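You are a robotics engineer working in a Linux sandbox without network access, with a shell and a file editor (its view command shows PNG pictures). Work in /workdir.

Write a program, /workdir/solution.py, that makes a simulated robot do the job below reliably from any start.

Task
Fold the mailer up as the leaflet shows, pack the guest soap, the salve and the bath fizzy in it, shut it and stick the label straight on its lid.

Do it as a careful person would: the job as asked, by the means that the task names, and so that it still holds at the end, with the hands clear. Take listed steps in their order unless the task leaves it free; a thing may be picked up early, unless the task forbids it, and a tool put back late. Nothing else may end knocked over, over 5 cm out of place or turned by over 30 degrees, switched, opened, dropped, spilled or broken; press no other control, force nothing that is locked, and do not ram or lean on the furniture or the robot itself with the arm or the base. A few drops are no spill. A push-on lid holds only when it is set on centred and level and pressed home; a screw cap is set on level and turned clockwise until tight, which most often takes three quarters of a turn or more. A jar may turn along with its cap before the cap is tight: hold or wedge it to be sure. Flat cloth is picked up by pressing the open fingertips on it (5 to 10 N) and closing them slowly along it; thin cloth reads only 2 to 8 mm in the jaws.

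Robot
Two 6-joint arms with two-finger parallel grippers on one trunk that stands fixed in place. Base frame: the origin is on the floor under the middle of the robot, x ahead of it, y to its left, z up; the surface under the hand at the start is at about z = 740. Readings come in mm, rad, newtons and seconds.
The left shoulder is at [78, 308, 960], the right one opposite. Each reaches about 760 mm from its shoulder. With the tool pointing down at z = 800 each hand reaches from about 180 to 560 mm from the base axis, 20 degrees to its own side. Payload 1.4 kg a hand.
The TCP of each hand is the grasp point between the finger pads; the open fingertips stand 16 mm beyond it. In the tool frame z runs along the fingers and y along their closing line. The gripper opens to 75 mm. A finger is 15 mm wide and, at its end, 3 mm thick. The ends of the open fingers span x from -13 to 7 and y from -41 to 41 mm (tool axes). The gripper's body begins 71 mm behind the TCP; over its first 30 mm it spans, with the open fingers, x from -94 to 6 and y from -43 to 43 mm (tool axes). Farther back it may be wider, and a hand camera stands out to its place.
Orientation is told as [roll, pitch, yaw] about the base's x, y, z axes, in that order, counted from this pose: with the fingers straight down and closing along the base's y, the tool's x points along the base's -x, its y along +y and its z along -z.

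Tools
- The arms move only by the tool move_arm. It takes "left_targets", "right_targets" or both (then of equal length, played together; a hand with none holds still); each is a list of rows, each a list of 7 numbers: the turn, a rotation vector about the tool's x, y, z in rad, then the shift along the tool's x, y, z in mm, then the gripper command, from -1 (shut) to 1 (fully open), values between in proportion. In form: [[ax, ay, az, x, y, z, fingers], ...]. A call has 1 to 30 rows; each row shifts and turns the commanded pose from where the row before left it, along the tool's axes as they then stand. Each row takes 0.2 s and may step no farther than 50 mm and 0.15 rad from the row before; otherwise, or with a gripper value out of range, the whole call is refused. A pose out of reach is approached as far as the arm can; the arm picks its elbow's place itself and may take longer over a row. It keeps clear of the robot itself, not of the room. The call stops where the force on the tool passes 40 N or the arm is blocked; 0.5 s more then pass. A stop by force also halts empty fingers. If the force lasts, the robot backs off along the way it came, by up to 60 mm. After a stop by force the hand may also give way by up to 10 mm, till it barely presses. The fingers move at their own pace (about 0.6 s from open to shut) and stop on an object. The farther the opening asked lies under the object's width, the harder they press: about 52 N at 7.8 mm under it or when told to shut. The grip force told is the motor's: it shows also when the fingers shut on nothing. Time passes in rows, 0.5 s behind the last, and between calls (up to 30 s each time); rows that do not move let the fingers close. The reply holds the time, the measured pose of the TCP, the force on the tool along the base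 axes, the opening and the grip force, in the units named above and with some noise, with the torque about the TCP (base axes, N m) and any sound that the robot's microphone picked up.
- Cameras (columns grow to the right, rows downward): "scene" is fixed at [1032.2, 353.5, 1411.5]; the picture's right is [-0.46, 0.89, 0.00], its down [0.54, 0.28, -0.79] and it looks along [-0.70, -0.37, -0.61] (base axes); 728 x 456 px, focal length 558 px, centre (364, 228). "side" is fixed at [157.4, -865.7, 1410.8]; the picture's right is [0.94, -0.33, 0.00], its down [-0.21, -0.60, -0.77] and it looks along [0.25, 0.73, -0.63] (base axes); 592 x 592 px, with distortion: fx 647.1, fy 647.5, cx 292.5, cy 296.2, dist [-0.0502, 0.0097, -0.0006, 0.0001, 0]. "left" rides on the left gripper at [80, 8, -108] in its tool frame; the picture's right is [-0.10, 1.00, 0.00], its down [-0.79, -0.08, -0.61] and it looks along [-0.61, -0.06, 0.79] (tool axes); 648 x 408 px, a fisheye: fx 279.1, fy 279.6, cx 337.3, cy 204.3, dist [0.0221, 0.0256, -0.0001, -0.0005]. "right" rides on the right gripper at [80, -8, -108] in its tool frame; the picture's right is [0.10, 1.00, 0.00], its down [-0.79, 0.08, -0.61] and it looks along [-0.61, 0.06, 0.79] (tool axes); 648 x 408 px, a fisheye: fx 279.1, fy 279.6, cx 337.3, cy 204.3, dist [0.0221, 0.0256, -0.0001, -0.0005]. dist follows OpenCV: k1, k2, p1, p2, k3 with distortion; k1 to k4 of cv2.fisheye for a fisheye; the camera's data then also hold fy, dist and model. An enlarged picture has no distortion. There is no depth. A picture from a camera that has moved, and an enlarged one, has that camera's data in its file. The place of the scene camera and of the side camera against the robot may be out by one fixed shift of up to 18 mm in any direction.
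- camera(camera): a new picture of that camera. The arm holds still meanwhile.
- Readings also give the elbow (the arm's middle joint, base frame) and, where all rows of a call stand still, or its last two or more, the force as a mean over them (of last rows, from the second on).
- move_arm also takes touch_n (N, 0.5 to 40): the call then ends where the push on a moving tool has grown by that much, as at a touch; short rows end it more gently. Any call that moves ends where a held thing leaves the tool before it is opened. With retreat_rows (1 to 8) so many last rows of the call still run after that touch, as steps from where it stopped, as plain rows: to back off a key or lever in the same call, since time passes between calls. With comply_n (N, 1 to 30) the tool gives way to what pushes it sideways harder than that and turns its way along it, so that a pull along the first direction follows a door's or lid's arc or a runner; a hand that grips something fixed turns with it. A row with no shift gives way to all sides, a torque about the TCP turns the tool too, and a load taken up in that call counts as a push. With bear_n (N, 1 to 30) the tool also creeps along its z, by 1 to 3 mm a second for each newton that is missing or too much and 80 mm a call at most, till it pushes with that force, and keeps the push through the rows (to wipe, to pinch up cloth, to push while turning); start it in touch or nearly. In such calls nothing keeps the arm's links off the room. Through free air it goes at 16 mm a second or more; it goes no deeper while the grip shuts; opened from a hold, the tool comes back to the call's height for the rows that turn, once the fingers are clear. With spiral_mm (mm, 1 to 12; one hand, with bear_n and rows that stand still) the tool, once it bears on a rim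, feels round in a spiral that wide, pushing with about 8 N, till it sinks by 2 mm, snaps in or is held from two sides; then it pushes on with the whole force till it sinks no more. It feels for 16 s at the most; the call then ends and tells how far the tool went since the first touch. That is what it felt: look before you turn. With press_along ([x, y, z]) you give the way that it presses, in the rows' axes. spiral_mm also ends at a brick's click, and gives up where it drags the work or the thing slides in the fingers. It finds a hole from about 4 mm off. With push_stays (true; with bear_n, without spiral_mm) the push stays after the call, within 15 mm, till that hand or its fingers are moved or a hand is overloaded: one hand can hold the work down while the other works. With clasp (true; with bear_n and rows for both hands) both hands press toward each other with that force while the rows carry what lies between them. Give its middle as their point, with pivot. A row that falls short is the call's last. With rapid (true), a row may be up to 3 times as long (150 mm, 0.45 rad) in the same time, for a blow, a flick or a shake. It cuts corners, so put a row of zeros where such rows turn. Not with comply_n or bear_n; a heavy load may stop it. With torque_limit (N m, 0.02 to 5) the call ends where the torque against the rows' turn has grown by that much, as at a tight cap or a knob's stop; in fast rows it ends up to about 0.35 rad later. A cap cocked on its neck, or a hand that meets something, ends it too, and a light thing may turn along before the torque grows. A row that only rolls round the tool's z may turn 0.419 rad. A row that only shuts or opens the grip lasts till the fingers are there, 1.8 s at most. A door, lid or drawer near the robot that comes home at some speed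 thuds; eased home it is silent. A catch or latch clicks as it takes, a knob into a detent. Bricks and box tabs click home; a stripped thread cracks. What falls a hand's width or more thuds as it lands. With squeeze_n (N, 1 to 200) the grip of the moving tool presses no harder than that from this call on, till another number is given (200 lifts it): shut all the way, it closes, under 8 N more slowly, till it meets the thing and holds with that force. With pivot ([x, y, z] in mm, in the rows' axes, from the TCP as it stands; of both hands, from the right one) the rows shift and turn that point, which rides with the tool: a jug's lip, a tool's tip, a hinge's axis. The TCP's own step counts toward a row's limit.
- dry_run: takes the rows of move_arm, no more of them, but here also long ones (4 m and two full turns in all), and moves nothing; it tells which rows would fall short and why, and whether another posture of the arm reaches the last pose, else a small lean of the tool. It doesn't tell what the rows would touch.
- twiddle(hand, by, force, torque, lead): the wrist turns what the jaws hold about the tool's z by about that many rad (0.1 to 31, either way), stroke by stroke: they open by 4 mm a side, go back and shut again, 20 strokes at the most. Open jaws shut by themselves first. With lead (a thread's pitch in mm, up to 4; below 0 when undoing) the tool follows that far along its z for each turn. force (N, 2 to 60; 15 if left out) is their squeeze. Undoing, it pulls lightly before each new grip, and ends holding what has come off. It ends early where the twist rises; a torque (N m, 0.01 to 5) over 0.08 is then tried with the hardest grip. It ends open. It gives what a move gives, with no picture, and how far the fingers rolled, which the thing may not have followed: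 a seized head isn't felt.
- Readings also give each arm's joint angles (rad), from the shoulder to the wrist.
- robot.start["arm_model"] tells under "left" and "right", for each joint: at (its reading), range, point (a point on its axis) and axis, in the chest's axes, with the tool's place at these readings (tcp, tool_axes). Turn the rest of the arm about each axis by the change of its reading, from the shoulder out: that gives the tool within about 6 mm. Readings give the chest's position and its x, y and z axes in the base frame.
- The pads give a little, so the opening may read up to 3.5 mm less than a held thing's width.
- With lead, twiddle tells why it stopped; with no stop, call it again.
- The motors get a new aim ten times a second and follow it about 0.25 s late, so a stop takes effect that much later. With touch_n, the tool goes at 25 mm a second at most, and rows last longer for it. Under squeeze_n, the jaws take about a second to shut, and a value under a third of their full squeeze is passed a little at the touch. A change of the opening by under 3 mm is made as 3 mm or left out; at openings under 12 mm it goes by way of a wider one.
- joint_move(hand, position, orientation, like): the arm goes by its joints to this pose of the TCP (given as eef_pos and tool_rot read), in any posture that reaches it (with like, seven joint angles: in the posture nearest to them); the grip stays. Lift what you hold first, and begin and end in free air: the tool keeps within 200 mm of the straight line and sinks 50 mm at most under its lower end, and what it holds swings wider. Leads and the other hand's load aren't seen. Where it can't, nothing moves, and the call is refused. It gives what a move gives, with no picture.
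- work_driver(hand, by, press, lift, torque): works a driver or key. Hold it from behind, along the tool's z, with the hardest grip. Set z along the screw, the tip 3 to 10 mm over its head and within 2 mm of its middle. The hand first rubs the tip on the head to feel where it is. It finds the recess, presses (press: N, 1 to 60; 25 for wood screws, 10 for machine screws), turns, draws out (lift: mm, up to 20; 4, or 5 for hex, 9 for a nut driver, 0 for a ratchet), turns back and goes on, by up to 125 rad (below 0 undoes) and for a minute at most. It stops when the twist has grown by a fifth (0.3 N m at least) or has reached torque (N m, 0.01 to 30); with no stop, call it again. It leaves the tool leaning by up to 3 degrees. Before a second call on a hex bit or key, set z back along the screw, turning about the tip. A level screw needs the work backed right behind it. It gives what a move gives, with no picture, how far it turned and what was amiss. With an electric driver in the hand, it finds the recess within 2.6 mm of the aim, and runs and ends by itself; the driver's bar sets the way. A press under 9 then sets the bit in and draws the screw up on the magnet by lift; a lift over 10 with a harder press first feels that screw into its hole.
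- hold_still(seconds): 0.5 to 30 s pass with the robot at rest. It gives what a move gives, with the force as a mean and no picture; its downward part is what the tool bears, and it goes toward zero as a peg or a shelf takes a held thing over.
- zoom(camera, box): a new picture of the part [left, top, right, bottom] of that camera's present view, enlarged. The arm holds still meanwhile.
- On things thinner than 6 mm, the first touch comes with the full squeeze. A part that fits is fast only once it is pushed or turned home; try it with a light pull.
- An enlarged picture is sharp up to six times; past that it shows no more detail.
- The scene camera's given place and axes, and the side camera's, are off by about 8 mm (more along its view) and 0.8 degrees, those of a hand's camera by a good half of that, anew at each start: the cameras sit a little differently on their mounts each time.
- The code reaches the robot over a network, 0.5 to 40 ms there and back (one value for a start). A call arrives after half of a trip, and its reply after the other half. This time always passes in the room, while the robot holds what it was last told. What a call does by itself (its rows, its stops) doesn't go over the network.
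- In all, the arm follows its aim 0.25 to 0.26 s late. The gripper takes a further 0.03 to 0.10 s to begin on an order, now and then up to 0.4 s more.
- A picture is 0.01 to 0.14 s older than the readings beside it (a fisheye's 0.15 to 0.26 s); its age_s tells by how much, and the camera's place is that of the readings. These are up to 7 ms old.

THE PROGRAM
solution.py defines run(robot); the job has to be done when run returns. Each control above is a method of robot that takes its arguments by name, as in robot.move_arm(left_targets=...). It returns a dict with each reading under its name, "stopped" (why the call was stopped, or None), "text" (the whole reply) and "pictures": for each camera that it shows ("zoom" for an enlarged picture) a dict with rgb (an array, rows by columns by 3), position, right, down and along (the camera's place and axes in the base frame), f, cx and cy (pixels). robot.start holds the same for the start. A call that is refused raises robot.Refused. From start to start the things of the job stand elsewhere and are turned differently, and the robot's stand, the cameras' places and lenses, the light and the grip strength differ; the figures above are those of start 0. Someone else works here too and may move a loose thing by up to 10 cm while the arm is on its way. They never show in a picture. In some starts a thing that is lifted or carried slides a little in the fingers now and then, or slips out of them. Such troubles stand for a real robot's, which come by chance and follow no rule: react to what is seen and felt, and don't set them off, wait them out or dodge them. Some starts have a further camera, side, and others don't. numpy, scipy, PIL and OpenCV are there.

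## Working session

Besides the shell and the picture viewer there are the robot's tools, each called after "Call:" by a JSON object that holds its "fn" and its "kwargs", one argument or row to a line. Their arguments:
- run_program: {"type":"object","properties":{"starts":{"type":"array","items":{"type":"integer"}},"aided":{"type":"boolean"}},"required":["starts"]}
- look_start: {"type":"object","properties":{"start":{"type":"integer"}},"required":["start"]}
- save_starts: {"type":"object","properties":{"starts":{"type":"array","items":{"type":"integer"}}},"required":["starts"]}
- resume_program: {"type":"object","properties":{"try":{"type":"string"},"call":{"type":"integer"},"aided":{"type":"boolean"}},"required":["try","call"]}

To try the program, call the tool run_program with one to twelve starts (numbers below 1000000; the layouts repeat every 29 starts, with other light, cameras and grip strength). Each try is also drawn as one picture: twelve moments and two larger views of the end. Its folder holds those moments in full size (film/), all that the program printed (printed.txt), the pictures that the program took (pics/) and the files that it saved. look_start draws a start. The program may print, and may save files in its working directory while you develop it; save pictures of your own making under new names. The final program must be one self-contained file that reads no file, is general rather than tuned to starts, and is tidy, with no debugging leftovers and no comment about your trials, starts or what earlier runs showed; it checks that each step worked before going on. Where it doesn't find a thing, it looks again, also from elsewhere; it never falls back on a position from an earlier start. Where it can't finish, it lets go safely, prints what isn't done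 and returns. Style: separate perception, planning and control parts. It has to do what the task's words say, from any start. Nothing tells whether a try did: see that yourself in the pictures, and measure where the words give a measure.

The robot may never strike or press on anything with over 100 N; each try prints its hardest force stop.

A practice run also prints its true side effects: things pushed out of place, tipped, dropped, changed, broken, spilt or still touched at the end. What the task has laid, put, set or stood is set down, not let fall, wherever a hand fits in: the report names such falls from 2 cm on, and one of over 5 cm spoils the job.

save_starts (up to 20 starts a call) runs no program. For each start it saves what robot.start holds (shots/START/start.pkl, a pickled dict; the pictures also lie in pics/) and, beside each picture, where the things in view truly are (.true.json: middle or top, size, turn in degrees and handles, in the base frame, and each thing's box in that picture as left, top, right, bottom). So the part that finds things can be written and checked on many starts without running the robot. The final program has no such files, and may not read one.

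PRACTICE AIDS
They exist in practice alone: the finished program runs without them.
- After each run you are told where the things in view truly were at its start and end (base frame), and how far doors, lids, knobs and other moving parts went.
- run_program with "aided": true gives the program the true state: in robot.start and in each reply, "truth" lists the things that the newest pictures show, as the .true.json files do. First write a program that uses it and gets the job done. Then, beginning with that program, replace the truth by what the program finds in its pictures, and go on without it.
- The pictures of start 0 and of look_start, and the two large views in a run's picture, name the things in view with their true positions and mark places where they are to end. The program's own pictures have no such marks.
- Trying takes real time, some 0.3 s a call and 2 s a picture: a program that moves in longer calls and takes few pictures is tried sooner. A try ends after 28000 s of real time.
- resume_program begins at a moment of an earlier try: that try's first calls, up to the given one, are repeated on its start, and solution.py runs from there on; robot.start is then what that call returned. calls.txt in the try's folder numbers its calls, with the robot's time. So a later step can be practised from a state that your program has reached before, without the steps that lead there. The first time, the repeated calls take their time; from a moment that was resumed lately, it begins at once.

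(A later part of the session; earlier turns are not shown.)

```bash
cd /workdir && cat src/60_job.py
```

```text
# ======================================================================================
# The job
# ======================================================================================

class Job(Worker):
    """The steps of the job."""

    def __init__(self, robot):
        super().__init__(robot)
        self.goods = {}
        self.label = None
        self.flap_angle = 91

    def survey(self):
        """Find the flat blank, and calibrate the arms and the cameras on it."""
        rig = self.rig
        self.rest()
        for _ in attempts("the flat mailer can't be measured"):
            before = {camera: self.look(camera) for camera in rig.lenses}
            self.box, shots = find_blank(before.values()), []
            for hand in HANDS:
                for goal in survey_poses(hand, self.box):
                    self.travel({hand: goal})
                    shots.append((hand, self.look(hand), rig.read(hand)))
                self.rest(hand)
            sightings = [(hand, read, locate_camera(view, self.box)) for hand, view, read in shots]
            sightings = [sighting for sighting in sightings if sighting[2] is not None]
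            if len(sightings) > 0.7 * len(shots) and same_blank(before["scene"], self.look("scene")):
                break
        rays = {hand: fingertip_ray([view for name, view, _ in shots if name == hand], rig.models[hand].mount)
                for hand in HANDS}
        self.box = calibrate(rig.models, sightings, rays, self.box)
        for camera in rig.fixed:
            view = rig.look(camera, apply(self.box, 1.2 * mailer_points({})))
            seen = locate_camera(view, self.box)
            if seen is not None:
                rig.fixed[camera] = self.box @ seen @ inverse(view.pose)
        for hand, view, read in shots:
            view.pose = rig.models[hand].camera_on(rig.models[hand].true_pose(read))
        views = [view for _, view, _ in shots]
        self.room.set_leaflet(find_leaflet(views, self.box))
        self.room.table_edge = find_table_edge(views + [*map(self.look, rig.fixed)], self.box)
        for hand, model in rig.models.items():
            self.room.misread[hand] = model.misread(grip((300, -100 * SIDE[hand], TABLE_Z + 40), 180, (-25, 0)))

    def search(self, hand, find, names):
        """The frames of these things, as a hand's camera sees them from above."""
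        spots = [(x, -SIDE[hand] * y, TABLE_Z) for y in (300, 150) for x in (450, 300, 600)]
        found = find([self.look(camera) for camera in (hand, *self.rig.fixed)])
        for spot in spots:
            likely = [np.mean([frame[:3, 3] for frame in found.values()], 0)] if found else []
            for point in likely + [np.array(spot)]:
                self.travel({hand: viewing_pose(self.room, hand, point, self.obstacles(hand))})
                found = find([self.look(hand)])
                if all(name in found for name in names):
                    return found
        raise Failure("can't find the " + " and the ".join(name for name in names if name not in found))

    def locate_goods(self, names):
        def region(points):
            return self.room.within_bounds(points) & (np.linalg.norm((points - self.box[:3, 3])[..., :2], axis=-1) > 40)

        self.goods = self.search("left", lambda views: find_goods(views, names, region), names)
        self.room.blocks |= {name: (self.goods[name], 0, GOODS[name]) for name in names}

    def explore(self):
        self.locate_goods(GOODS)
        self.label = self.search("right", find_label, ["label"])["label"]
        self.room.furnish(self.label, self.goods)

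    def place_blank(self):
        """Drag the flat blank to where the arms can work on it."""
        goal = plan_place(self.room, self.box, "flat", "walls")
        wanted, newtons = min(22, room_for(self.room, "flat", goal).min()), 12
        self.observe()
        for attempt in range(9):
            turn = abs(place_of(inverse(goal) @ self.box)[2])
            if room_for(self.room, "flat", self.box).min() > wanted - 1.5 * attempt and turn < 5 + attempt:
                break
            before = self.box
            self.drag(plan_drag(self.room, self.box, step_towards(self.room, self.box, goal), newtons))
            self.observe()
            if np.dot(separation(before, self.box), (1, 150)) < 6:
                newtons = min(newtons + 4, 24)
        require(room_for(self.room, "flat", self.box).min() > 0, "the flat mailer can't be brought within reach")
        self.rest()

    def take_flap(self, hold):
        """The flat flap is bent up by friction, till a finger fits under it."""
        lift, lower = lift_flap()
        scoop = scoop_flap() + [holding_flap(*hold, 14), holding_flap(*hold)]
        for _ in attempts("the lid's flap doesn't come up", 5):
            with self.pinned("left", [(x, 172) for x in (30, 50, 70)], lift + scoop, against=(-1, 0)):
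                self.do("right", brace_flap())
                self.go("right", lift, 30)
                self.rig.wait(3)
                self.go("right", lower + scoop)
            if self.holds("right", 4, 3):
                break
            self.let_go("right", FORK, 50, 0)

    def heave(self, start, bent, slack):
        """The back wall is bent up by the lid's flap."""
        stroke = swing_lid(start, bent)
        with self.pinned("left", [(10, -20), (10, -5), (10, 10), (-25, -5)], stroke, {"back": bent[0]}):
            self.go("right", stroke)
            self.rig.wait(SETTING_TIME)
            self.go("right", swing_lid(bent, slack, effort=0), 80)
        self.angles |= {"back": slack[0], "right flap": slack[1]}
        self.rest("left")

    def start_back_wall(self):
        """Bend the back wall up and pull the mailer to where there is more room; returns the hold on the flap."""
        goal, wall = self.better_place("walls", "ears"), self.angles["back"]
        hold, bent, slack, _ = plan_heave(self.room, "right", self.box, self.box if goal is None else goal, wall)
        if wall < 15:
            self.take_flap(hold)
        else:
            self.do("right", retake_flap(hold, self.angles["right flap"]))
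            require(self.holds("right"), "the lid's flap was missed")
        if wall < 40:
            self.heave(hold, bent, slack)
            hold = slack
        self.carry("right", goal, 0)
        return hold

    def catch_wall(self, slack, leant):
        """Leant back by its lid, the mailer lifts its front wall into the left hand."""
        catch = catch_front_wall()
        self.approach("left", catch[0])
        self.go("right", [holding_flap(*leant).but((0, 0, 10))])
        self.angles |= {"pitch": 13, "roll": -2, "back": leant[0] + 13, "right flap": leant[1]}
        self.observe("left", "pitch", "roll", "back")
        self.angles |= {"pitch": 6, "roll": 0, "front": 30, "back": slack[0], "right flap": 28}
        self.go("left", catch[:3])
        self.go_both({"left": catch[3:] + [anchor_front_wall(62)], "right": [holding_flap(*slack).but((0, 6, 0))]})
        require(self.holds("left", 5, 4), "the front wall was missed")
        self.angles["front"] = 54

    def set_back_wall(self):
        """The right hand bends the back wall past square, and then the flap flat again."""
        self.go("right", 2 * [self.last["right"].but(opening=36)]
                + regrip_flap(plan_second_heave(self.room, "right", self.box)[0])[:1])
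        for attempt in attempts("the lid's flap doesn't come flat again", 4):
            self.observe(None, "pitch", "roll", "back", "right flap")
            slope = self.angles["back"] - self.angles["pitch"]
            if attempt and self.angles["right flap"] < 8 + 3 * attempt:
                break
            start, bent, slack = plan_second_heave(self.room, "right", self.box, min(slope + 11, 56))
            regrip = regrip_flap(start)
            self.go("right", [regrip[0].but(back=45 * (attempt > 0)), *regrip])
            require(self.holds("right"), "the lid's flap was missed")
            self.go("right", swing_lid(start, bent))
            self.rig.wait(SETTING_TIME)
            self.go("right", swing_lid(bent, slack, effort=0), 80)
            self.rig.wait(5 * SETTING_TIME)
            self.go("right", leave_flap(slack), 80)
            self.angles |= {"back": 58, "right flap": 6}

    def set_front_wall(self):
        self.go("left", [anchor_front_wall(104)])
        self.rig.wait(SETTING_TIME)
        self.go("left", [anchor_front_wall(62)])
        self.leave_front_wall()
        self.angles |= {"pitch": 0, "roll": 0, "front": 56}

    def raise_walls(self):
        hold = self.start_back_wall()
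        _, bent, slack, leant = plan_heave(self.room, "right", self.box, self.box, hold[0], hold[2:])
        if slack[0] > hold[0] + 3:
            self.heave(hold, bent, slack)
            hold = slack
        self.catch_wall((hold[0], *slack[1:]), (hold[0] - 25, *leant[1:]))
        as_caught = self.box
        self.set_back_wall()
        self.rebase(as_caught)
        self.set_front_wall()
        self.observe("left", "front", "back")
        require(min(self.angles["front"], self.angles["back"]) > 42, "the front and back walls don't stay up")

    def take_front_wall(self):
        wall = self.angles["front"]
        around = holding_front(max(wall, 68), opening=36)
        around = around.but(holding_front(wall).pose[:3, 3] - around.pose[:3, 3])
        self.do("left", [around.but((0, -4, 0), back=45), around.but((0, -4, 0)), around.but(opening=0.0)])
        require(self.holds("left"), "the front wall was missed")
        self.go("left", [holding_front(100).but((0, 0, 5))])
        self.angles["front"] = 88

    def move_by_front_wall(self, *stages):
        goal = self.better_place(*stages)
        if goal is not None:
            self.go("left", [holding_front(100).but((0, 0, 5))])
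            self.carry("left", goal, 0)
        self.go("left", [holding_front(90).but(force=2 * DOWN)])

    def leave_front_wall(self):
        held = self.last["left"].but(force=np.zeros(3))
        self.go("left", [held] + [held.but((0, -4, 0), back, opening=44) for back in (0, 40)], 80)

    def turn_ear_in(self, hand, wall, degrees):
        self.line_up(hand, fold_ear(wall, self.angles[wall], degrees)[0][0], "back")
        push, leave = fold_ear(wall, self.angles[wall], degrees)
        self.go(hand, push)
        self.rig.wait(SETTING_TIME)
        self.go(hand, leave, 80)
        self.angles[f"{hand} {wall} ear"] = sprung_back(degrees)

    def press_ears(self):
        """The right hand bears down on both right ears, and so holds both walls up."""
        self.line_up("right", stand_back_wall(52)[0], "back", "lid")
        slack, more = self.angles["back"], 0.0
        for attempt in attempts("the back wall doesn't stand up straight", 4):
            stroke = stand_back_wall(slack, more)
            self.go("right", stroke[:2])
            self.go("right", stroke[2:], 30)
            self.angles["back"] = HELD_BACK_WALL
            self.observe(None, "back")
            if abs(HELD_BACK_WALL - self.angles["back"]) < 1.8 + 0.6 * attempt:
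                break
            more += np.clip(0.8 * (HELD_BACK_WALL - self.angles["back"]), -4, 4)
            self.go("right", stroke[:0:-1])

    def flatten_wing(self, hand):
        """A wing that is up already would be in the way of the work on the ears."""
        with self.pinned(hand, [(135, 0)], [self.last[OTHER[hand]]]):
            self.rig.wait(2 * SETTING_TIME)
        self.angles[f"{hand} outer"] = 10

    def fold_right_ears(self):
        self.take_front_wall()
        self.move_by_front_wall("first ear", "ears", "right side")
        if self.angles["right outer"] > 20:
            self.flatten_wing("right")
        self.turn_ear_in("right", "front", OVERFOLD)
        self.move_by_front_wall("ears", "right side", "left side")
        self.turn_ear_in("right", "back", OVERFOLD + 7 * self.tried)
        self.press_ears()
        self.leave_front_wall()

    def fold_left_ears(self):
        for wall in ("front", "back"):
            self.turn_ear_in("left", wall, 132 + 5 * self.tried)
        self.do("left", take_ears())
        require(self.holds("left"), "the left ears were missed")
        self.withdraw("right", (0, 0, 5), (30, 0, 50))
        self.angles |= {"left front ear": 90, "left back ear": 90}

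    def raise_side(self, hand):
        """The holding hand tips the box, so that this hand can take the wing's end and bend the wing up."""
        holder, scoop = OTHER[hand], scoop_wing()
        self.check_walls(hand, scoop[0])
        level = self.last[holder]
        self.go(holder, placed(turn_about((98, 0, 0), (0, 1, 0), 9), [level]))
        self.go(hand, scoop[1:3])
        self.go_both({hand: scoop[3:], holder: [level]})
        require(self.holds(hand), f"the {hand} wing was missed")
        for attempt in attempts(f"the {hand} wing doesn't get past the lid's flap"):
            with contextlib.suppress(Blocked):
                self.go(hand, raise_wing(12 * attempt))
            if self.held_off(hand, RIGHTWARD) < 9:
                break
            self.go(hand, raise_wing(12 * attempt)[4::-1])
        self.rig.wait(SETTING_TIME)
        self.go(hand, leave_wing(), 80)
        self.angles |= {f"{hand} outer": 53, f"{hand} top": 6, f"{hand} inner": 8}

    def check_walls(self, hand, step):
        self.line_up(hand, step, "front", "back")
        require(min(self.angles["front"], self.angles["back"]) > 76 and self.rig.gap(OTHER[hand]) > 1,
                "the front and back walls aren't held up")
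        self.angles |= {"front": 88, "back": 87}

    def roll_side(self, hand, stroke):
        self.check_walls(hand, stroke[0])
        self.go(hand, stroke)
        for attempt in attempts(f"the {hand} inner wall doesn't roll in"):
            for step in squeeze_wing(4 * attempt):
                with contextlib.suppress(Blocked):
                    self.go(hand, [step], 20)
            if self.holds(hand, DOUBLE_WALL - 1.3 + attempt, 2 + attempt):
                break
        self.angles |= {f"{hand} {part}": 90 for part in ("outer", "top", "inner", "front ear", "back ear")}

    def seat_side(self, hand):
        """The fingers slide down the double wall, so that friction pushes its tabs into their slots."""
        with contextlib.suppress(Blocked):
            for squeeze, newtons in ((12, 0), (12, 10), (12, 20), (19, 28), (19, 36)):
                if not self.rig.clicked:
                    self.go(hand, [holding_side(newtons)], 20, squeeze_n=squeeze)

    def stays_up(self, hand):
        """Let go of a double wall, and see whether its tabs keep it up."""
        self.let_go(hand)
        self.approach(hand, pressing_side(0)[0])
        folded = dict(self.angles)
        self.angles |= {f"{hand} outer": 51, f"{hand} top": 45, f"{hand} inner": 64}
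        self.observe(None, f"{hand} outer")
        if self.angles[f"{hand} outer"] < 62:
            return False
        self.angles = folded
        return True

    def latch_side(self, hand):
        self.do(hand, pressing_side(0)[:2])
        with contextlib.suppress(Blocked):
            self.go(hand, pressing_side(33)[2:], 20)
            self.rig.wait(3)
        self.withdraw(hand, (0, 0, 5), (0, 0, 40))

    def fold_side(self, hand):
        """Bend a wing up and roll it in till its tabs click."""
        if self.angles[f"{hand} outer"] < 38:
            self.raise_side(hand)
        self.rig.clicked = False
        self.roll_side(hand, roll_wing() if self.angles[f"{hand} inner"] < 40 else roll_wing_again())
        self.seat_side(hand)
        for attempt in attempts(f"the {hand} wall's tabs don't click home", 7):
            if self.rig.clicked:
                break
            if not self.stays_up(hand):
                self.roll_side(hand, roll_wing_again())
            elif attempt % 2:
                self.hold_side(hand)
            else:
                self.latch_side(hand)
                continue
            self.seat_side(hand)

    def hold_side(self, hand):
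        self.do(hand, take_side())
        require(self.holds(hand, DOUBLE_WALL, 3), f"the box's {hand} side was missed")

    def fold_right_side(self):
        self.carry("left", self.better_place("right side", "left side"))
        self.fold_side("right")
        self.let_go("right")

    def fold_left_side(self):
        self.hold_side("right")
        self.let_go("left")
        self.carry("right", self.better_place("left side", "packing"))
        self.fold_side("left")
        self.let_go("left")
        self.let_go("right", 30)
        self.rest()

    def move_box(self, *stages):
        goal = self.better_place(*stages)
        if goal is not None:
            self.hold_side("right")
            self.carry("right", goal)
            self.let_go("right", 30)
            self.rest("right")
            self.observe()

    def feel_floor(self, tip, floor):
        """The open left hand sinks till it bears on a floor; returns by how much it was higher than thought."""
        rig = self.rig
        with contextlib.suppress(Blocked):
            rig.move({"left": [(pose((0, 0, up)) @ tip, 70) for up in (35, 4)]}, 60)
            for depth in range(0, 29, 4):
                before = rig.tip("left")[2, 3]
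                rig.move({"left": [(pose((0, 0, -depth)) @ tip, 70)] * 2})
                if depth and before - rig.tip("left")[2, 3] < 1.8 or rig.force("left")[2] > 28:
                    break
        return np.clip(floor - 1 - finger_edges(rig.tip("left"), 70)[:, 2].min(), -5, 18)

    def pick(self, name, tip):
        """Lift a good by this hold, if it still lies there; returns the hold as it was taken."""
        rig, expected = self.rig, self.goods[name]
        hold = inverse(expected) @ tip
        self.travel({"left": pose((0, 0, 55)) @ tip}, 70)
        view = self.look("left")
        seen = fit_thing([view], name, expected)
        if seen is not None and separation(seen, expected)[0] < 20:
            error = (0, 0, self.feel_floor(seen @ hold, expected[2, 3]))
            rig.models["left"].correct(rig.read("left"), error)
            view.pose = pose(error) @ view.pose
            surer = fit_thing([view], name, seen)
            tip = (seen if surer is None else surer) @ hold
            rig.move({"left": [(tip, 70)] * 3}, 60)
            rig.move({"left": [(tip, 0.0)]}, squeeze_n=10)
            rig.move({"left": [(pose((0, 0, up)) @ tip, 0.0) for up in (0, 0, 85)]}, 80)
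        return tip

    def has_load(self, tolerance=30):
        """Whether the left hand is shut on a good; one that it holds askew passes only a wide tolerance."""
        return self.rig.opening["left"] == 0 and self.holds("left", GOOD_WIDTH, tolerance)

    def set_down(self, name, x, pitch):
        """Carry the held good to its berth and leave it there, unless it slips away before."""
        low = setting_down(x, pitch, self.angles["lid"])
        self.travel({"left": self.path("left", [low.but((0, 0, 80))])[0][0]}, speed=120)
        self.observe("left")
        if self.has_load():
            self.go("left", [low.but((0, 0, up)) for up in (70, 0)])
            if self.has_load():
                del self.goods[name], self.room.blocks[name]
            self.go("left", [low.but((0, 0, up), opening=58) for up in (0, 0, 0, 85)], 70)

    def put_back(self, tip):
        """A good that is still in the hand is set down again where it was taken."""
        if self.has_load():
            here = self.here("left")
            self.go("left", [here.but((0, 0, max(0, 90 - here.pose[2, 3])))])
            self.travel({"left": pose((0, 0, 85)) @ tip}, speed=120)
            with contextlib.suppress(Blocked):
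                self.rig.move({"left": [(pose((0, 0, 4)) @ tip, 0.0)]}, 40)
            self.let_go("left", 70)

    def pack_good(self, name, x, pitches):
        for _ in attempts(f"the {name} isn't packed", 6):
            tip, pitch = plan_pick(self.room, "left", name, self.goods,
                                   reachable_pitches(self.room, "left", self.box, x, pitches), self.obstacles("left"))
            tip = self.pick(name, tip)
            with self.room.loaded("left", [(0, 0, -4, 1.3 * GOODS[name][0])]):
                try:
                    if self.has_load(5):
                        self.set_down(name, x, pitch)
                finally:
                    self.put_back(tip)
            if name not in self.goods:
                break
            self.locate_goods(list(self.goods))

    def pack(self):
        self.move_box("packing", "lid")
        for name, (x, pitches) in zip(GOODS, BERTHS):
            if name in self.goods:
                self.pack_good(name, x, pitches)
        self.rest("left")

    def fold_flap(self, hand):
        """The other hand clamps the lid while this one folds a flap; it ends pinching the flap."""
        self.observe(None, "lid")
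        self.do(OTHER[hand], with_lid(self.angles["lid"], clamp_tuck()) + clamp_tuck()[-1:])
        require(self.holds(OTHER[hand]), "the tuck was missed")
        self.angles["lid"] = 0
        for attempt in attempts(f"the {hand} flap doesn't stay folded"):
            push, leave = fold_ear("lid", 89, 158 + 4 * attempt)
            self.do(hand, push)
            self.rig.wait(SETTING_TIME)
            self.go(hand, leave, 80)
            self.angles[f"{hand} flap"] = 95
            self.observe(hand, f"{hand} flap")
            if self.angles[f"{hand} flap"] > 89 - attempt:
                break
        self.pinch_flap(hand)

    def pinch_flap(self, hand):
        self.do(hand, square_flap(self.flap_angle, self.angles["lid"]))
        require(self.holds(hand), f"the {hand} flap was missed")
        self.angles[f"{hand} flap"] = self.flap_angle

    def release_flap(self, hand):
        apart = self.last[hand].but(opening=20)
        self.go(hand, [apart, apart, apart.but(back=55)], 120)
        self.rest(hand)

    def fold_flaps(self):
        self.move_box("lid")
        self.fold_flap("right")
        self.go("left", [clamp_tuck()[index] for index in (1, 1, 0)], 100)
        self.rest("left")
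        self.release_flap("right")
        self.fold_flap("left")

    def fold_tuck(self):
        self.go("right", [self.last["right"].but(opening=14, force=np.zeros(3)), holding_tuck(0, 0, 35, opening=14)]
                + 2 * [holding_tuck(0, 0, 35)])
        require(self.holds("right"), "the tuck was missed")
        self.go("right", [holding_tuck(0, tuck, 35) for tuck in np.linspace(0, 80, 5)])
        self.rig.wait(3)
        slack = holding_tuck(0, 44, 35)
        self.go("right", [slack, slack.but(opening=36), slack.but(back=55, opening=36)])
        self.angles["tuck"] = 44

    def roll_tuck_in(self):
        """The left hand steadies the lid by its flap, while the right one rolls the tuck round."""
        if not self.holds("left"):
            self.pinch_flap("right")
            self.release_flap("right")
            self.pinch_flap("left")
        roll = roll_tuck(self.angles["lid"])
        self.do("right", roll)
        self.angles["tuck"] = 75
        if self.held_off("right", -DOWN) > 8:
            self.go("right", roll[::-1])
            self.flap_angle -= 3
            raise Failure("a flap is in the tuck's way")
        self.release_flap("left")

    def swing_lid_down(self):
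        swing = lower_lid(self.angles["lid"])
        self.go("right", swing[:3])
        self.angles |= {"lid": 42, "tuck": 142}
        self.observe(None, "lid", "pitch")
        if self.angles["pitch"] < -6 or self.angles["lid"] < 30:
            self.go("right", swing[2::-1])
            self.angles |= {"lid": 0, "tuck": 75}
            self.flap_angle += 3
            raise Failure("the flaps don't go into the box")
        with contextlib.suppress(Blocked):
            self.go("right", swing[3:])
            self.rig.wait(3)
        self.withdraw("right", (0, 0, 10), (0, 0, 110))
        self.angles |= {"pitch": 0, "lid": 90, "tuck": 115}

    def shut_lid(self):
        """With the lid part way down, its flaps are in the box already; farther down, so is its tuck."""
        if self.angles["lid"] < 30:
            self.roll_tuck_in()
            self.swing_lid_down()
        elif self.angles["lid"] < TUCKED_LID:
            self.do("right", roll_tuck(self.angles["lid"])[1:])
            self.swing_lid_down()

    def observe_lid(self):
        """A lid that was brought down either stays there or springs half open."""
        self.angles |= {"lid": 42, "tuck": 85}
        self.angles = likeliest(self.mailer_views(), self.box, [self.angles | {"lid": 90, "tuck": 115}, self.angles])
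        self.observe(None, "lid")

    def press_lid_home(self):
        self.observe_lid()
        for _ in attempts("the lid doesn't stay shut"):
            require(self.angles["lid"] > TUCKED_LID, "the tuck has sprung out of the box")
            self.go("right", press_lid(self.angles["lid"]))
            self.rig.wait(3)
            self.withdraw("right", (0, 0, 10), (0, 0, 110))
            self.observe_lid()
            if self.angles["lid"] > 75:
                break
        self.rest("right")

    def face_label_hand(self):
        """Turn the shut box till the right hand can lay the label straight on it; returns the holds for that."""
        for _ in attempts("the lid is out of reach for the label", 5):
            space, *holds = plan_label(self.room, self.label, self.box)
            turned = {hand: plan_label(self.room, self.label, moved(self.box, 0, 10, 15 * SIDE[hand]))[0] for hand in HANDS}
            hand = max(turned, key=turned.get)
            if space > min(16, turned[hand] - 2):
                require(space > -12, "there is no room to handle the label")
                return holds
            self.do(hand, nudge())
            self.rest(hand)
            self.observe()

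    def peel_label(self, lower):
        """Take the label off its feeder by its free end; returns the hold with which to lay it."""
        for _ in attempts("the label's feeder doesn't stay in its place"):
            self.label = self.search("right", find_label, ["label"])["label"]
            self.room.set_feeder(self.label)
            take, lay = self.face_label_hand()
            self.approach("right", placed(inverse(self.box) @ self.label, take_label(take))[0])
            seen = sight_thing(self.look("right"), "label", self.label)
            if seen is not None and separation(seen, self.label)[0] < 15:
                stroke = placed(inverse(self.box) @ seen @ pose(lower * DOWN), take_label(take))
                with contextlib.suppress(Blocked):
                    self.go("right", stroke[:-3], 30)
                self.go("right", stroke[-3:])
                return lay

    def fetch_label(self):
        """Bring the label over the lid and see how it hangs in the fingers; returns the stroke that lays it."""
        for attempt in attempts("the label doesn't come off its feeder"):
            hold = self.peel_label(2.5 * attempt)
            with self.room.loaded("right", label_balls(hold)):
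                self.line_up("right", placed(LABEL_SPOT, lay_label(hold))[0])
            self.travel({"left": facing_pose(self.room, self.rig.tip("right") @ hanging_label(hold), self.obstacles("left"))})
            self.observe("left")
            hanging = self.rig.tip("right") @ hanging_label(hold)
            seen = fit_thing([self.look("left")], "loose label", hanging)
            if seen is not None:
                return placed(label_aim(inverse(seen) @ hanging), lay_label(hold))
            self.rest("left")

    def stick_label(self):
        stroke = self.fetch_label()
        self.go("right", stroke[:2])
        self.go("right", stroke[2:], 30)
        self.approach("left", dab(30)[0].but((0, 0, 30)))
        self.go("left", dab(30)[:2])
        self.go("right", leave_label(stroke[-1]), 20)
        self.withdraw("right", (20, 0, 30))
        self.rest("right")
        self.go("left", dab(30)[2:] + dab(13) + dab(-9) + dab(-31))
        self.withdraw("left", (0, 0, 40))
        self.rest("left")

    def check_label(self):
        spot = apply(self.box, LABEL_SPOT[:3, 3])
        self.travel({"right": viewing_pose(self.room, "right", spot, self.obstacles("right"), 170)})
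        self.observe("right")
        seen = fit_thing([self.look("right")], "loose label", self.box @ LABEL_SPOT)
        self.rest("right")
        require(seen is not None and (np.abs(place_of(inverse(self.box @ LABEL_SPOT) @ seen)) < (20, 10, 6)).all(),
                "the label isn't straight on the lid")


SIDE_CREASES = {hand: [f"{hand} outer", f"{hand} top", f"{hand} inner"] for hand in HANDS}
PARTS = {   # the steps of each part of the job, and the creases that a mishap in it can leave at any angle
    "bring the mailer within reach": ([Job.place_blank], []),
    "raise its front and back walls": ([Job.raise_walls], ["front", "back", "right flap"]),
    "fold its ears and right side": ([Job.fold_right_ears, Job.fold_left_ears, Job.fold_right_side],
                                     ["front", "back", *SIDE_CREASES["right"]]),
    "fold its left side": ([Job.fold_left_side], SIDE_CREASES["left"]),
    "pack the goods": ([Job.pack], ["lid"]),
    "fold the lid's flaps": ([Job.fold_flaps, Job.fold_tuck], ["lid", "left flap", "right flap"]),
    "shut the lid": ([Job.shut_lid, Job.press_lid_home], ["lid", "tuck"]),
    "stick the label on": ([Job.stick_label], []),
    "get the label straight": ([Job.check_label], []),
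}


def run(robot):
    job, undone = Job(robot), list(PARTS)
    try:
        job.work_through([Job.survey, Job.explore], [], 1)
        for part, (steps, creases) in PARTS.items():
            job.work_through(steps, creases)
            undone.remove(part)
        print("Done.")
    except Failure as trouble:
        print(f"Stopped because {trouble}. Not done: {', '.join(undone)}.")
```

```bash
cd /workdir && cat exp/dev.py exp/all.py tmp/b3.py; cat sum.sh lg.sh; ls
```

```text
import pickle, base64, zlib, io, sys, time, traceback
np.set_printoptions(suppress=True, linewidth=170, precision=1)
SHORT={'front wall':'front','back wall':'back','lid':'lid'}
def tname(n):
    n=n.replace('mailer ','')
    return SHORT.get(n,n.replace('wall top','top').replace(' wall','').replace('lid wing','flap').replace('lid ','').replace('tuck flap','tuck'))
def abbr(n): return ''.join(w[0] for w in n.split()) if ' ' in n else n
def say(*a):
    with open('log.txt','a') as f: f.write(" ".join(str(x) for x in a).replace("np.float64","")+'\n')
def fmt(v,d=0): return ','.join(f'{x:.{d}f}' for x in v)
class Counter:
    def __init__(s,robot,n=0): s._r=robot; s.n=n; s.start=robot.start; s.Refused=robot.Refused; s.truth=robot.start.get('truth',[])
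    def __getattr__(s,k):
        f=getattr(s._r,k)
        def g(**kw):
            if s.n>1700: raise RuntimeError('too many calls')
            try: r=f(**kw)
            except s.Refused as e: say('   !! refused',k,e); raise
            s.n+=1
            if 'truth' in r: s.truth=r['truth']
            extra=[l for l in r['text'].split('\n') if not l.startswith(('left_','right_','clock','chest','left joints','right joints','taken','head','stops so far','hardest press')) and 'times;' not in l]
            if extra and k in('move_arm','hold_still','joint_move'): say('   !![%d]'%s.n,' | '.join(extra)[:200])
            return r
        return g
def tangles(job): return {tname(t['name']):t['now'] for t in job.rig.robot.truth if 'now' in t}
def tbox(job):
    for t in job.rig.robot.truth:
        if t['name']=='mailer': return np.array([*t['centre'],t['yaw'],t['tilt']])
def where():
    f=sys._getframe(2); out=[]
    while f and len(out)<2:
        if f.f_code.co_name in Job.__dict__ or f.f_code.co_name in('carry','pinned','let_go'): out.append(f.f_code.co_name)
        f=f.f_back
    return out[0] if out else ''
def status(job,tag,hands=HANDS):
    r=job.rig; b=tbox(job); G=job.__dict__.get('gauge'); A=tangles(job); old=job.__dict__.setdefault('told',{})
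    ch={k:v for k,v in A.items() if abs(v-old.get(k,0))>1.5}; old.update(ch)
    say(f'#{r.robot.n} t{r.readings["clock"]:.0f} {tag}',*[f"{h[0].upper()}({fmt(apply(inverse(job.box),r.tip(h)[:3,3]))}) F({fmt(r.force(h)@job.box[:3,:3])}) g{r.gap(h)}" for h in hands],'|',' '.join(f'{abbr(k)}={v:.0f}' for k,v in ch.items()),
        '' if b is None or G is None else f'| off {fmt(place_of(inverse(job.box)@G@on_table(b[0],b[1],b[3])))} z{b[2]-741:.0f} tilt{b[4]:.0f}')
NP=[0]
def peek(job,tag,at=(0,20,60),rad=190,cams=None):
    ims=[]
    for c in cams or job.rig.fixed:
        v=_look(job.rig,c,None if c in HANDS else apply(job.box,np.array(at)+rad*np.r_[np.eye(3),-np.eye(3)]*[1,1,.6]))
        ims.append(cv2.resize(v.rgb,(int(v.size[0]*400/v.size[1]),400),interpolation=cv2.INTER_AREA))
    NP[0]+=1; cv2.imwrite(f'p{NP[0]:02d}_{tag}.png',np.clip(np.hstack(ims)[:,:,::-1],0,255).astype(np.uint8))
class Pk(pickle.Pickler):
    def persistent_id(s,o): return o.__name__ if isinstance(o,type) and globals().get(o.__name__) is o else None
class Up(pickle.Unpickler):
    def persistent_load(s,n): return globals()[n]
def checkpoint(job,name):
    job.rig.wait(); r=job.rig; rb=r.robot; r.robot=None
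    for v in r.lenses.values(): v.rgb=None; v.__dict__.pop('colours',None)
    f=io.BytesIO(); Pk(f).dump(job); r.robot=rb
    pickle.dump(dict(n=rb.n,blob=f.getvalue(),name=name),open(f'ck_{name}.pkl','wb')); say('=====',name,'call',rb.n)
JOB=[None]
def begin(robot):
    if not STATE: job,name=Job(Counter(robot)),'survey'
    else:
        st=pickle.loads(zlib.decompress(base64.b64decode(STATE))); name=st['name']
        job=Up(io.BytesIO(st['blob'])).load(); job.rig.robot=Counter(robot,st['n'])
    JOB[0]=job; job.next=name; return job
def est(job,h):
    rig=job.rig; q=joint_angles(h,rig.read(h)); t,P,D=arm_chain(q); tau=(joint_angles(h,rig.command[h])-q)*JOINT_STIFFNESS
    W=1/(np.radians([.2,.25,.2,.35,.25,.4])*JOINT_STIFFNESS)
    return ((np.linalg.lstsq(np.cross(D,t[:3,3]-P)/1000*W[:,None],tau*W,rcond=None)[0]*(1,SIDE[h],1))@job.box[:3,:3]).round()
_look=Rig.look; OBS=[0,None]
def look(rig,c,points=None):
    v=_look(rig,c,points); job=JOB[0]; d=dict(v.__dict__); d['rgb']=None
    d.update(cam=c,tag=where(),obs=OBS[1],n=rig.robot.n,gain=rig.gains[c],truth=rig.robot.truth,tips={h:(rig.tip(h),rig.gap(h)) for h in HANDS},box=job.box,angles=dict(job.angles),gauge=job.__dict__.get('gauge'))
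    d['rgb']=cv2.imencode('.jpg',np.clip(np.round(v.rgb/rig.gains[c]),0,255).astype(np.uint8),[cv2.IMWRITE_JPEG_QUALITY,96,cv2.IMWRITE_JPEG_SAMPLING_FACTOR,cv2.IMWRITE_JPEG_SAMPLING_FACTOR_444])[1]
    with open('views.pkl','ab') as f: pickle.dump(d,f)
    v.truth=rig.robot.truth; return v
Rig.look=look
_go=Worker.go_both
def go_both(job,strokes,speed=50,**o):
    r=_go(job,strokes,speed,**o); status(job,where(),list(strokes)); return r
Worker.go_both=go_both
_wait=Rig.wait
def wait(rig,seconds=0.5):
    _wait(rig,seconds)
    if seconds>2: status(JOB[0],'held')
Rig.wait=wait
def true_state(job,views):
    T={t['name']:t for v in views for t in v.truth}; m=T.get('mailer')
    if m is None: return None,{}
    P={tname(n):t for n,t in T.items() if 'now' in t}; A={n:t['now'] for n,t in P.items()}|{'pitch':m['tilt']}; B=on_table(*m['centre'][:2],m['yaw'])
    for w in('front','back'):
        ears=[n for n in P if n.endswith(w+' ear') or w=='back' and 'flap' in n]
        if w not in P and ears:
            def err(a):
                fr=panel_frames(job.angles|A|{w:a}); return sum(np.linalg.norm(apply(B@fr[n],[*(PANELS[n].outline.min(0)+PANELS[n].outline.max(0))/2,1.5])-P[n]['centre'])**2 for n in ears)
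            A[w]=float(min(np.arange(0,140),key=err))
    return job.gauge@B,A
_observe=Worker.observe; _views=Worker.mailer_views; SEEN=[None]
def mailer_views(job,*a): SEEN[0]=_views(job,*a); return SEEN[0]
Worker.mailer_views=mailer_views
def observe(job,hand=None,*names):
    OBS[1]=(job.rig.robot.n,hand,names); was=job.box; t=time.process_time(); tip=job.rig.tip(hand or 'left')
    _observe(job,hand,*names)
    OBS[1]=None; B,A=true_state(job,SEEN[0].values()) if 'gauge' in job.__dict__ else (None,{})
    e=np.zeros(3) if B is None else place_of(inverse(B)@job.box); dt=(job.rig.tip(hand or 'left')-tip)[:3,3]@job.box[:3,:3]
    say(f'#{job.rig.robot.n}   observe',where(),hand,fmt(place_of(job.box)),'moved',fmt(place_of(inverse(was)@job.box)),' '.join(f'{abbr(n)}={job.angles.get(n,0):.0f}'+(f'({A[n]:.0f})' if n in A else '') for n in names),
        'ERR '+fmt(e,1) if abs(e).max()>2.2 else '','trim '+fmt(dt) if abs(dt).max()>2.5 else '',f'{time.process_time()-t:.1f}s')
Worker.observe=observe
def spy(name,show):
    f=globals()[name]
    def g(*a,**k):
        t=time.process_time(); r=f(*a,**k); say('   ',name,show(r,*a),f'{time.process_time()-t:.1f}s'); return r
    globals()[name]=g
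spy('plan_place',lambda r,room,box,stage,*l:f'{stage} {fmt(place_of(box))} ({room_for(room,stage,box).min():.0f}) -> {fmt(place_of(r))} ({room_for(room,stage,r).min():.0f})')
spy('plan_heave',lambda r,*a:[fmt(x) for x in r]); spy('plan_second_heave',lambda r,*a:r); spy('plan_label',lambda r,*a:r); spy('calibrate',lambda r,m,s,*a:(len(s),fmt(place_of(r))))
spy('find_goods',lambda r,*a:{k:fmt(place_of(v)) for k,v in r.items()}); spy('find_label',lambda r,*a:{k:fmt(place_of(v)) for k,v in r.items()}); spy('find_leaflet',lambda r,*a:fmt(place_of(r)))
_held=Worker.held_off
def held_off(job,hand,d): r=_held(job,hand,d); say('    held_off',round(r,1)); return r
Worker.held_off=held_off
_fit=fit_thing
def fit_thing(views,name,guess,*a):
    r=_fit(views,name,guess,*a)
    if sys._getframe(1).f_code.co_name in Job.__dict__: say('    fit',name,None if r is None else fmt([*place_of(inverse(guess)@r),(inverse(guess)@r)[2,3]],1))
    return r
class Until(Exception): pass
def steps(job,until=None):
    skip=[job.next]
    def wrap(s):
        def f(job):
            n=s.__name__
            if skip and n!=skip[0]: return
            if skip: skip.pop()
            else: seen=job.__dict__.setdefault('seen',[]); seen.append(n); checkpoint(job,n) if seen.count(n)==1 else say('-----',n,'again')
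            if n==until: raise Until
            job.now=n
            try: s(job)
            except Failure as e: say('MISHAP',n,str(e)[:150]); status(job,'at'); peek(job,'fail',cams=list(job.rig.lenses)); raise
            finally: job.now=None
            if n=='survey' and tbox(job) is not None: b=tbox(job); job.gauge=job.box@inverse(on_table(b[0],b[1],b[3]))
        return f
    try:
        for part,(S,C,*k) in ({'survey':([Job.survey,Job.explore],[],1)}|PARTS).items():
            job.part=part; job.work_through([*map(wrap,S)],C,*k)
        checkpoint(job,'end'); say('FINISHED')
    except Until: say('FINISHED')
    except Failure as e: say('FAILED',part,e)
    except Exception: say('FAILED',part,traceback.format_exc())
def close(job,tag,cam,at,rad=15):
    v=_look(job.rig,cam,np.array(at)+rad*np.r_[np.eye(3),-np.eye(3)]); NP[0]+=1; cv2.imwrite(f'p{NP[0]:02d}_{tag}.png',np.clip(v.rgb[:,:,::-1],0,255).astype(np.uint8))
_feel=Job.feel_floor
def feel_floor(job,*a): r=_feel(job,*a); say('    floor',round(r,1)); return r
Job.feel_floor=feel_floor
spy('sight_thing',lambda r,v,n,g:None if r is None else fmt((inverse(g)@r)[:3,3],1)); spy('find_table_edge',lambda r,*a:round(r))
_route=Room.route
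def route(room,hand,start,goal,opening,obstacles,care=1):
    t=time.process_time(); R=_route(room,hand,start,goal,opening,obstacles,care); t=time.process_time()-t
    B=[arm_balls(hand,joint_angles(hand,p),opening,load=room.loads[hand]) for p in [start]+R]; c=[min(room.free(hand,b),gap_between(b,obstacles)) for b in B]
    if min(c)<min(c[0]-4,c[-1]-4,16): say('    route',where(),hand,len(R),fmt([c[0],min(c),c[-1]]),f'{t:.1f}s')
    return R
Room.route=route
def run(robot): steps(begin(robot))
from vw import *
import sys
for d in sorted(glob.glob('runs/*/views.pkl')):
    if not sys.argv[1]<=d[5:8]<=sys.argv[2]: continue
    last={}; out=[]
    with open(d,'rb') as f:
        while True:
            try: x=pickle.load(f)
            except Exception: break
            for t in x['truth']:
                if t['name'] in('gift order tray','label feeder') or 'leaflet' in t['name'] or 'bottle' in t['name'] and 0:
                    p=np.array([*t['centre'][:2],t['yaw']]); o=last.setdefault(t['name'],[p,x['tag'],x['n']])
                    if np.abs(p-o[0]).max()>6: out.append(f"{t['name'][-6:]} {o[1]}{o[2]}>{x['tag']}{x['n']} {(p-o[0]).round()}"); o[0]=p
                    o[1:]=x['tag'],x['n']
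    if out: s=d.split('/')[1]; print(s,'L',int(s[9:])%29,*out[:3])
#!/bin/bash
# sum.sh RUN : outcome, warnings (4 per start at most) and label place of each start
cd /workdir; date; for d in runs/$1_start*; do grep -a "FAILED\|MISHAP" $d/log.txt | grep -av INJECTED | sed "s#^#${d:14} #" | cut -c1-120; grep -a '!!\|  route' $d/log.txt | grep -av "heard: click\|held thing left" | head -4 | sed "s#^ *#${d:14} #; s/, approached as far as the arm can: row [0-9]*//; s/the force on the tool passed its limit at//; s/(the readings.*//" | cut -c1-130; done; ./py tmp/p4.py $1 | cut -d"[" -f1,2 | cut -c10- | tr '\n' ' '
#!/bin/bash
# lg.sh run start [from] [to]
A=1; [ -n "$3" ] && A="/= $3/"
sed -n "$A,/= ${4:-zzz}/p" /workdir/runs/$1_start$2/log.txt | grep -av 'pinned\|moved -\?[01],-\?[01],-\?0   ' | sed 's/-0\b\([^.]\)/0\1/g; s/| off -\?[01],-\?[01],0 z[01] tilt0//; s/ z[01] tilt0//; s/ 0\.[0-9]s$//; s/|  |/|/; s/ t[0-9]\+ / /; s/the commanded pose is now.*//; s/|\s*$//' | cut -c1-150
build.py
des.py
exp
last.sh
lg.sh
lib.py
mont.py
pics
py
rect.py
rep.py
runs
s.sh
shots
sim.py
solution.py
src
start0
sum.sh
summ.py
tmp
vw.py
```

```bash
cd /workdir && ./py tmp/b3.py 100 116 2>&1 | cut -c1-200; ls runs | tail -30 | tr '\n' ' '; ls runs/117_start176 runs/117_start176/pics | head -30; df -h /workdir | tail -1
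```

```text
100_start73 L 15 r tray place_blank95>pick368 [-11.  24. -10.]
103_start66 L 8 eaflet raise_walls178>raise_walls198 [12.  2. -1.]
107_start102 L 15 r tray place_blank95>pick374 [-12.  22. -10.]
107_start106 L 19 r tray place_blank98>pick347 [ 1. 14. -4.]
107_start92 L 5 r tray place_blank98>pick346 [-3.  8. -3.]
110_start135 L 19 r tray place_blank98>pick350 [ 0. 12. -3.]
111_start131 L 15 r tray place_blank95>337 [-9. 21. -9.]
111_start135 L 19 r tray 173>pick460 [ 0. 20. -8.]
112_start131 L 15 r tray place_blank95>297 [-9. 15. -7.]
113_start51 L 22 r tray place_blank92>pick344 [ 2. 12.  1.]
113_start52 L 23 eaflet search743>peel_label749 [-15.  82. -11.]
113_start83 L 25 r tray 274>418 [-1.  7.  0.]
113_start56 113_start57 113_start83 113_start86 114_start57 115_start52 116_start110 116_start112 116_start113 116_start114 116_start115 116_start141 116_start144 116_start78 116_start79 116_start80 116_start81 116_start82 117_start174 117_start175 117_start176 117_start177 117_start178 117_start179 117_start180 117_start181 117_start182 117_start183 117_start184 117_start185 runs/117_start176:
calls.txt
film
film.png
pics
printed.txt
solution.py

runs/117_start176/pics:
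000_left.json
000_left.png
000_right.json
000_right.png
000_scene.json
000_scene.png
000_side.json
000_side.png
003_scene.json
003_scene.png
005_right.json
005_right.png
007_left.json
007_left.png
009_side.json
009_side.png
013_left.json
013_left.png
016_left.json
016_left.png
020_left.json
/dev/vda        252G   22G   60G  27% /
```

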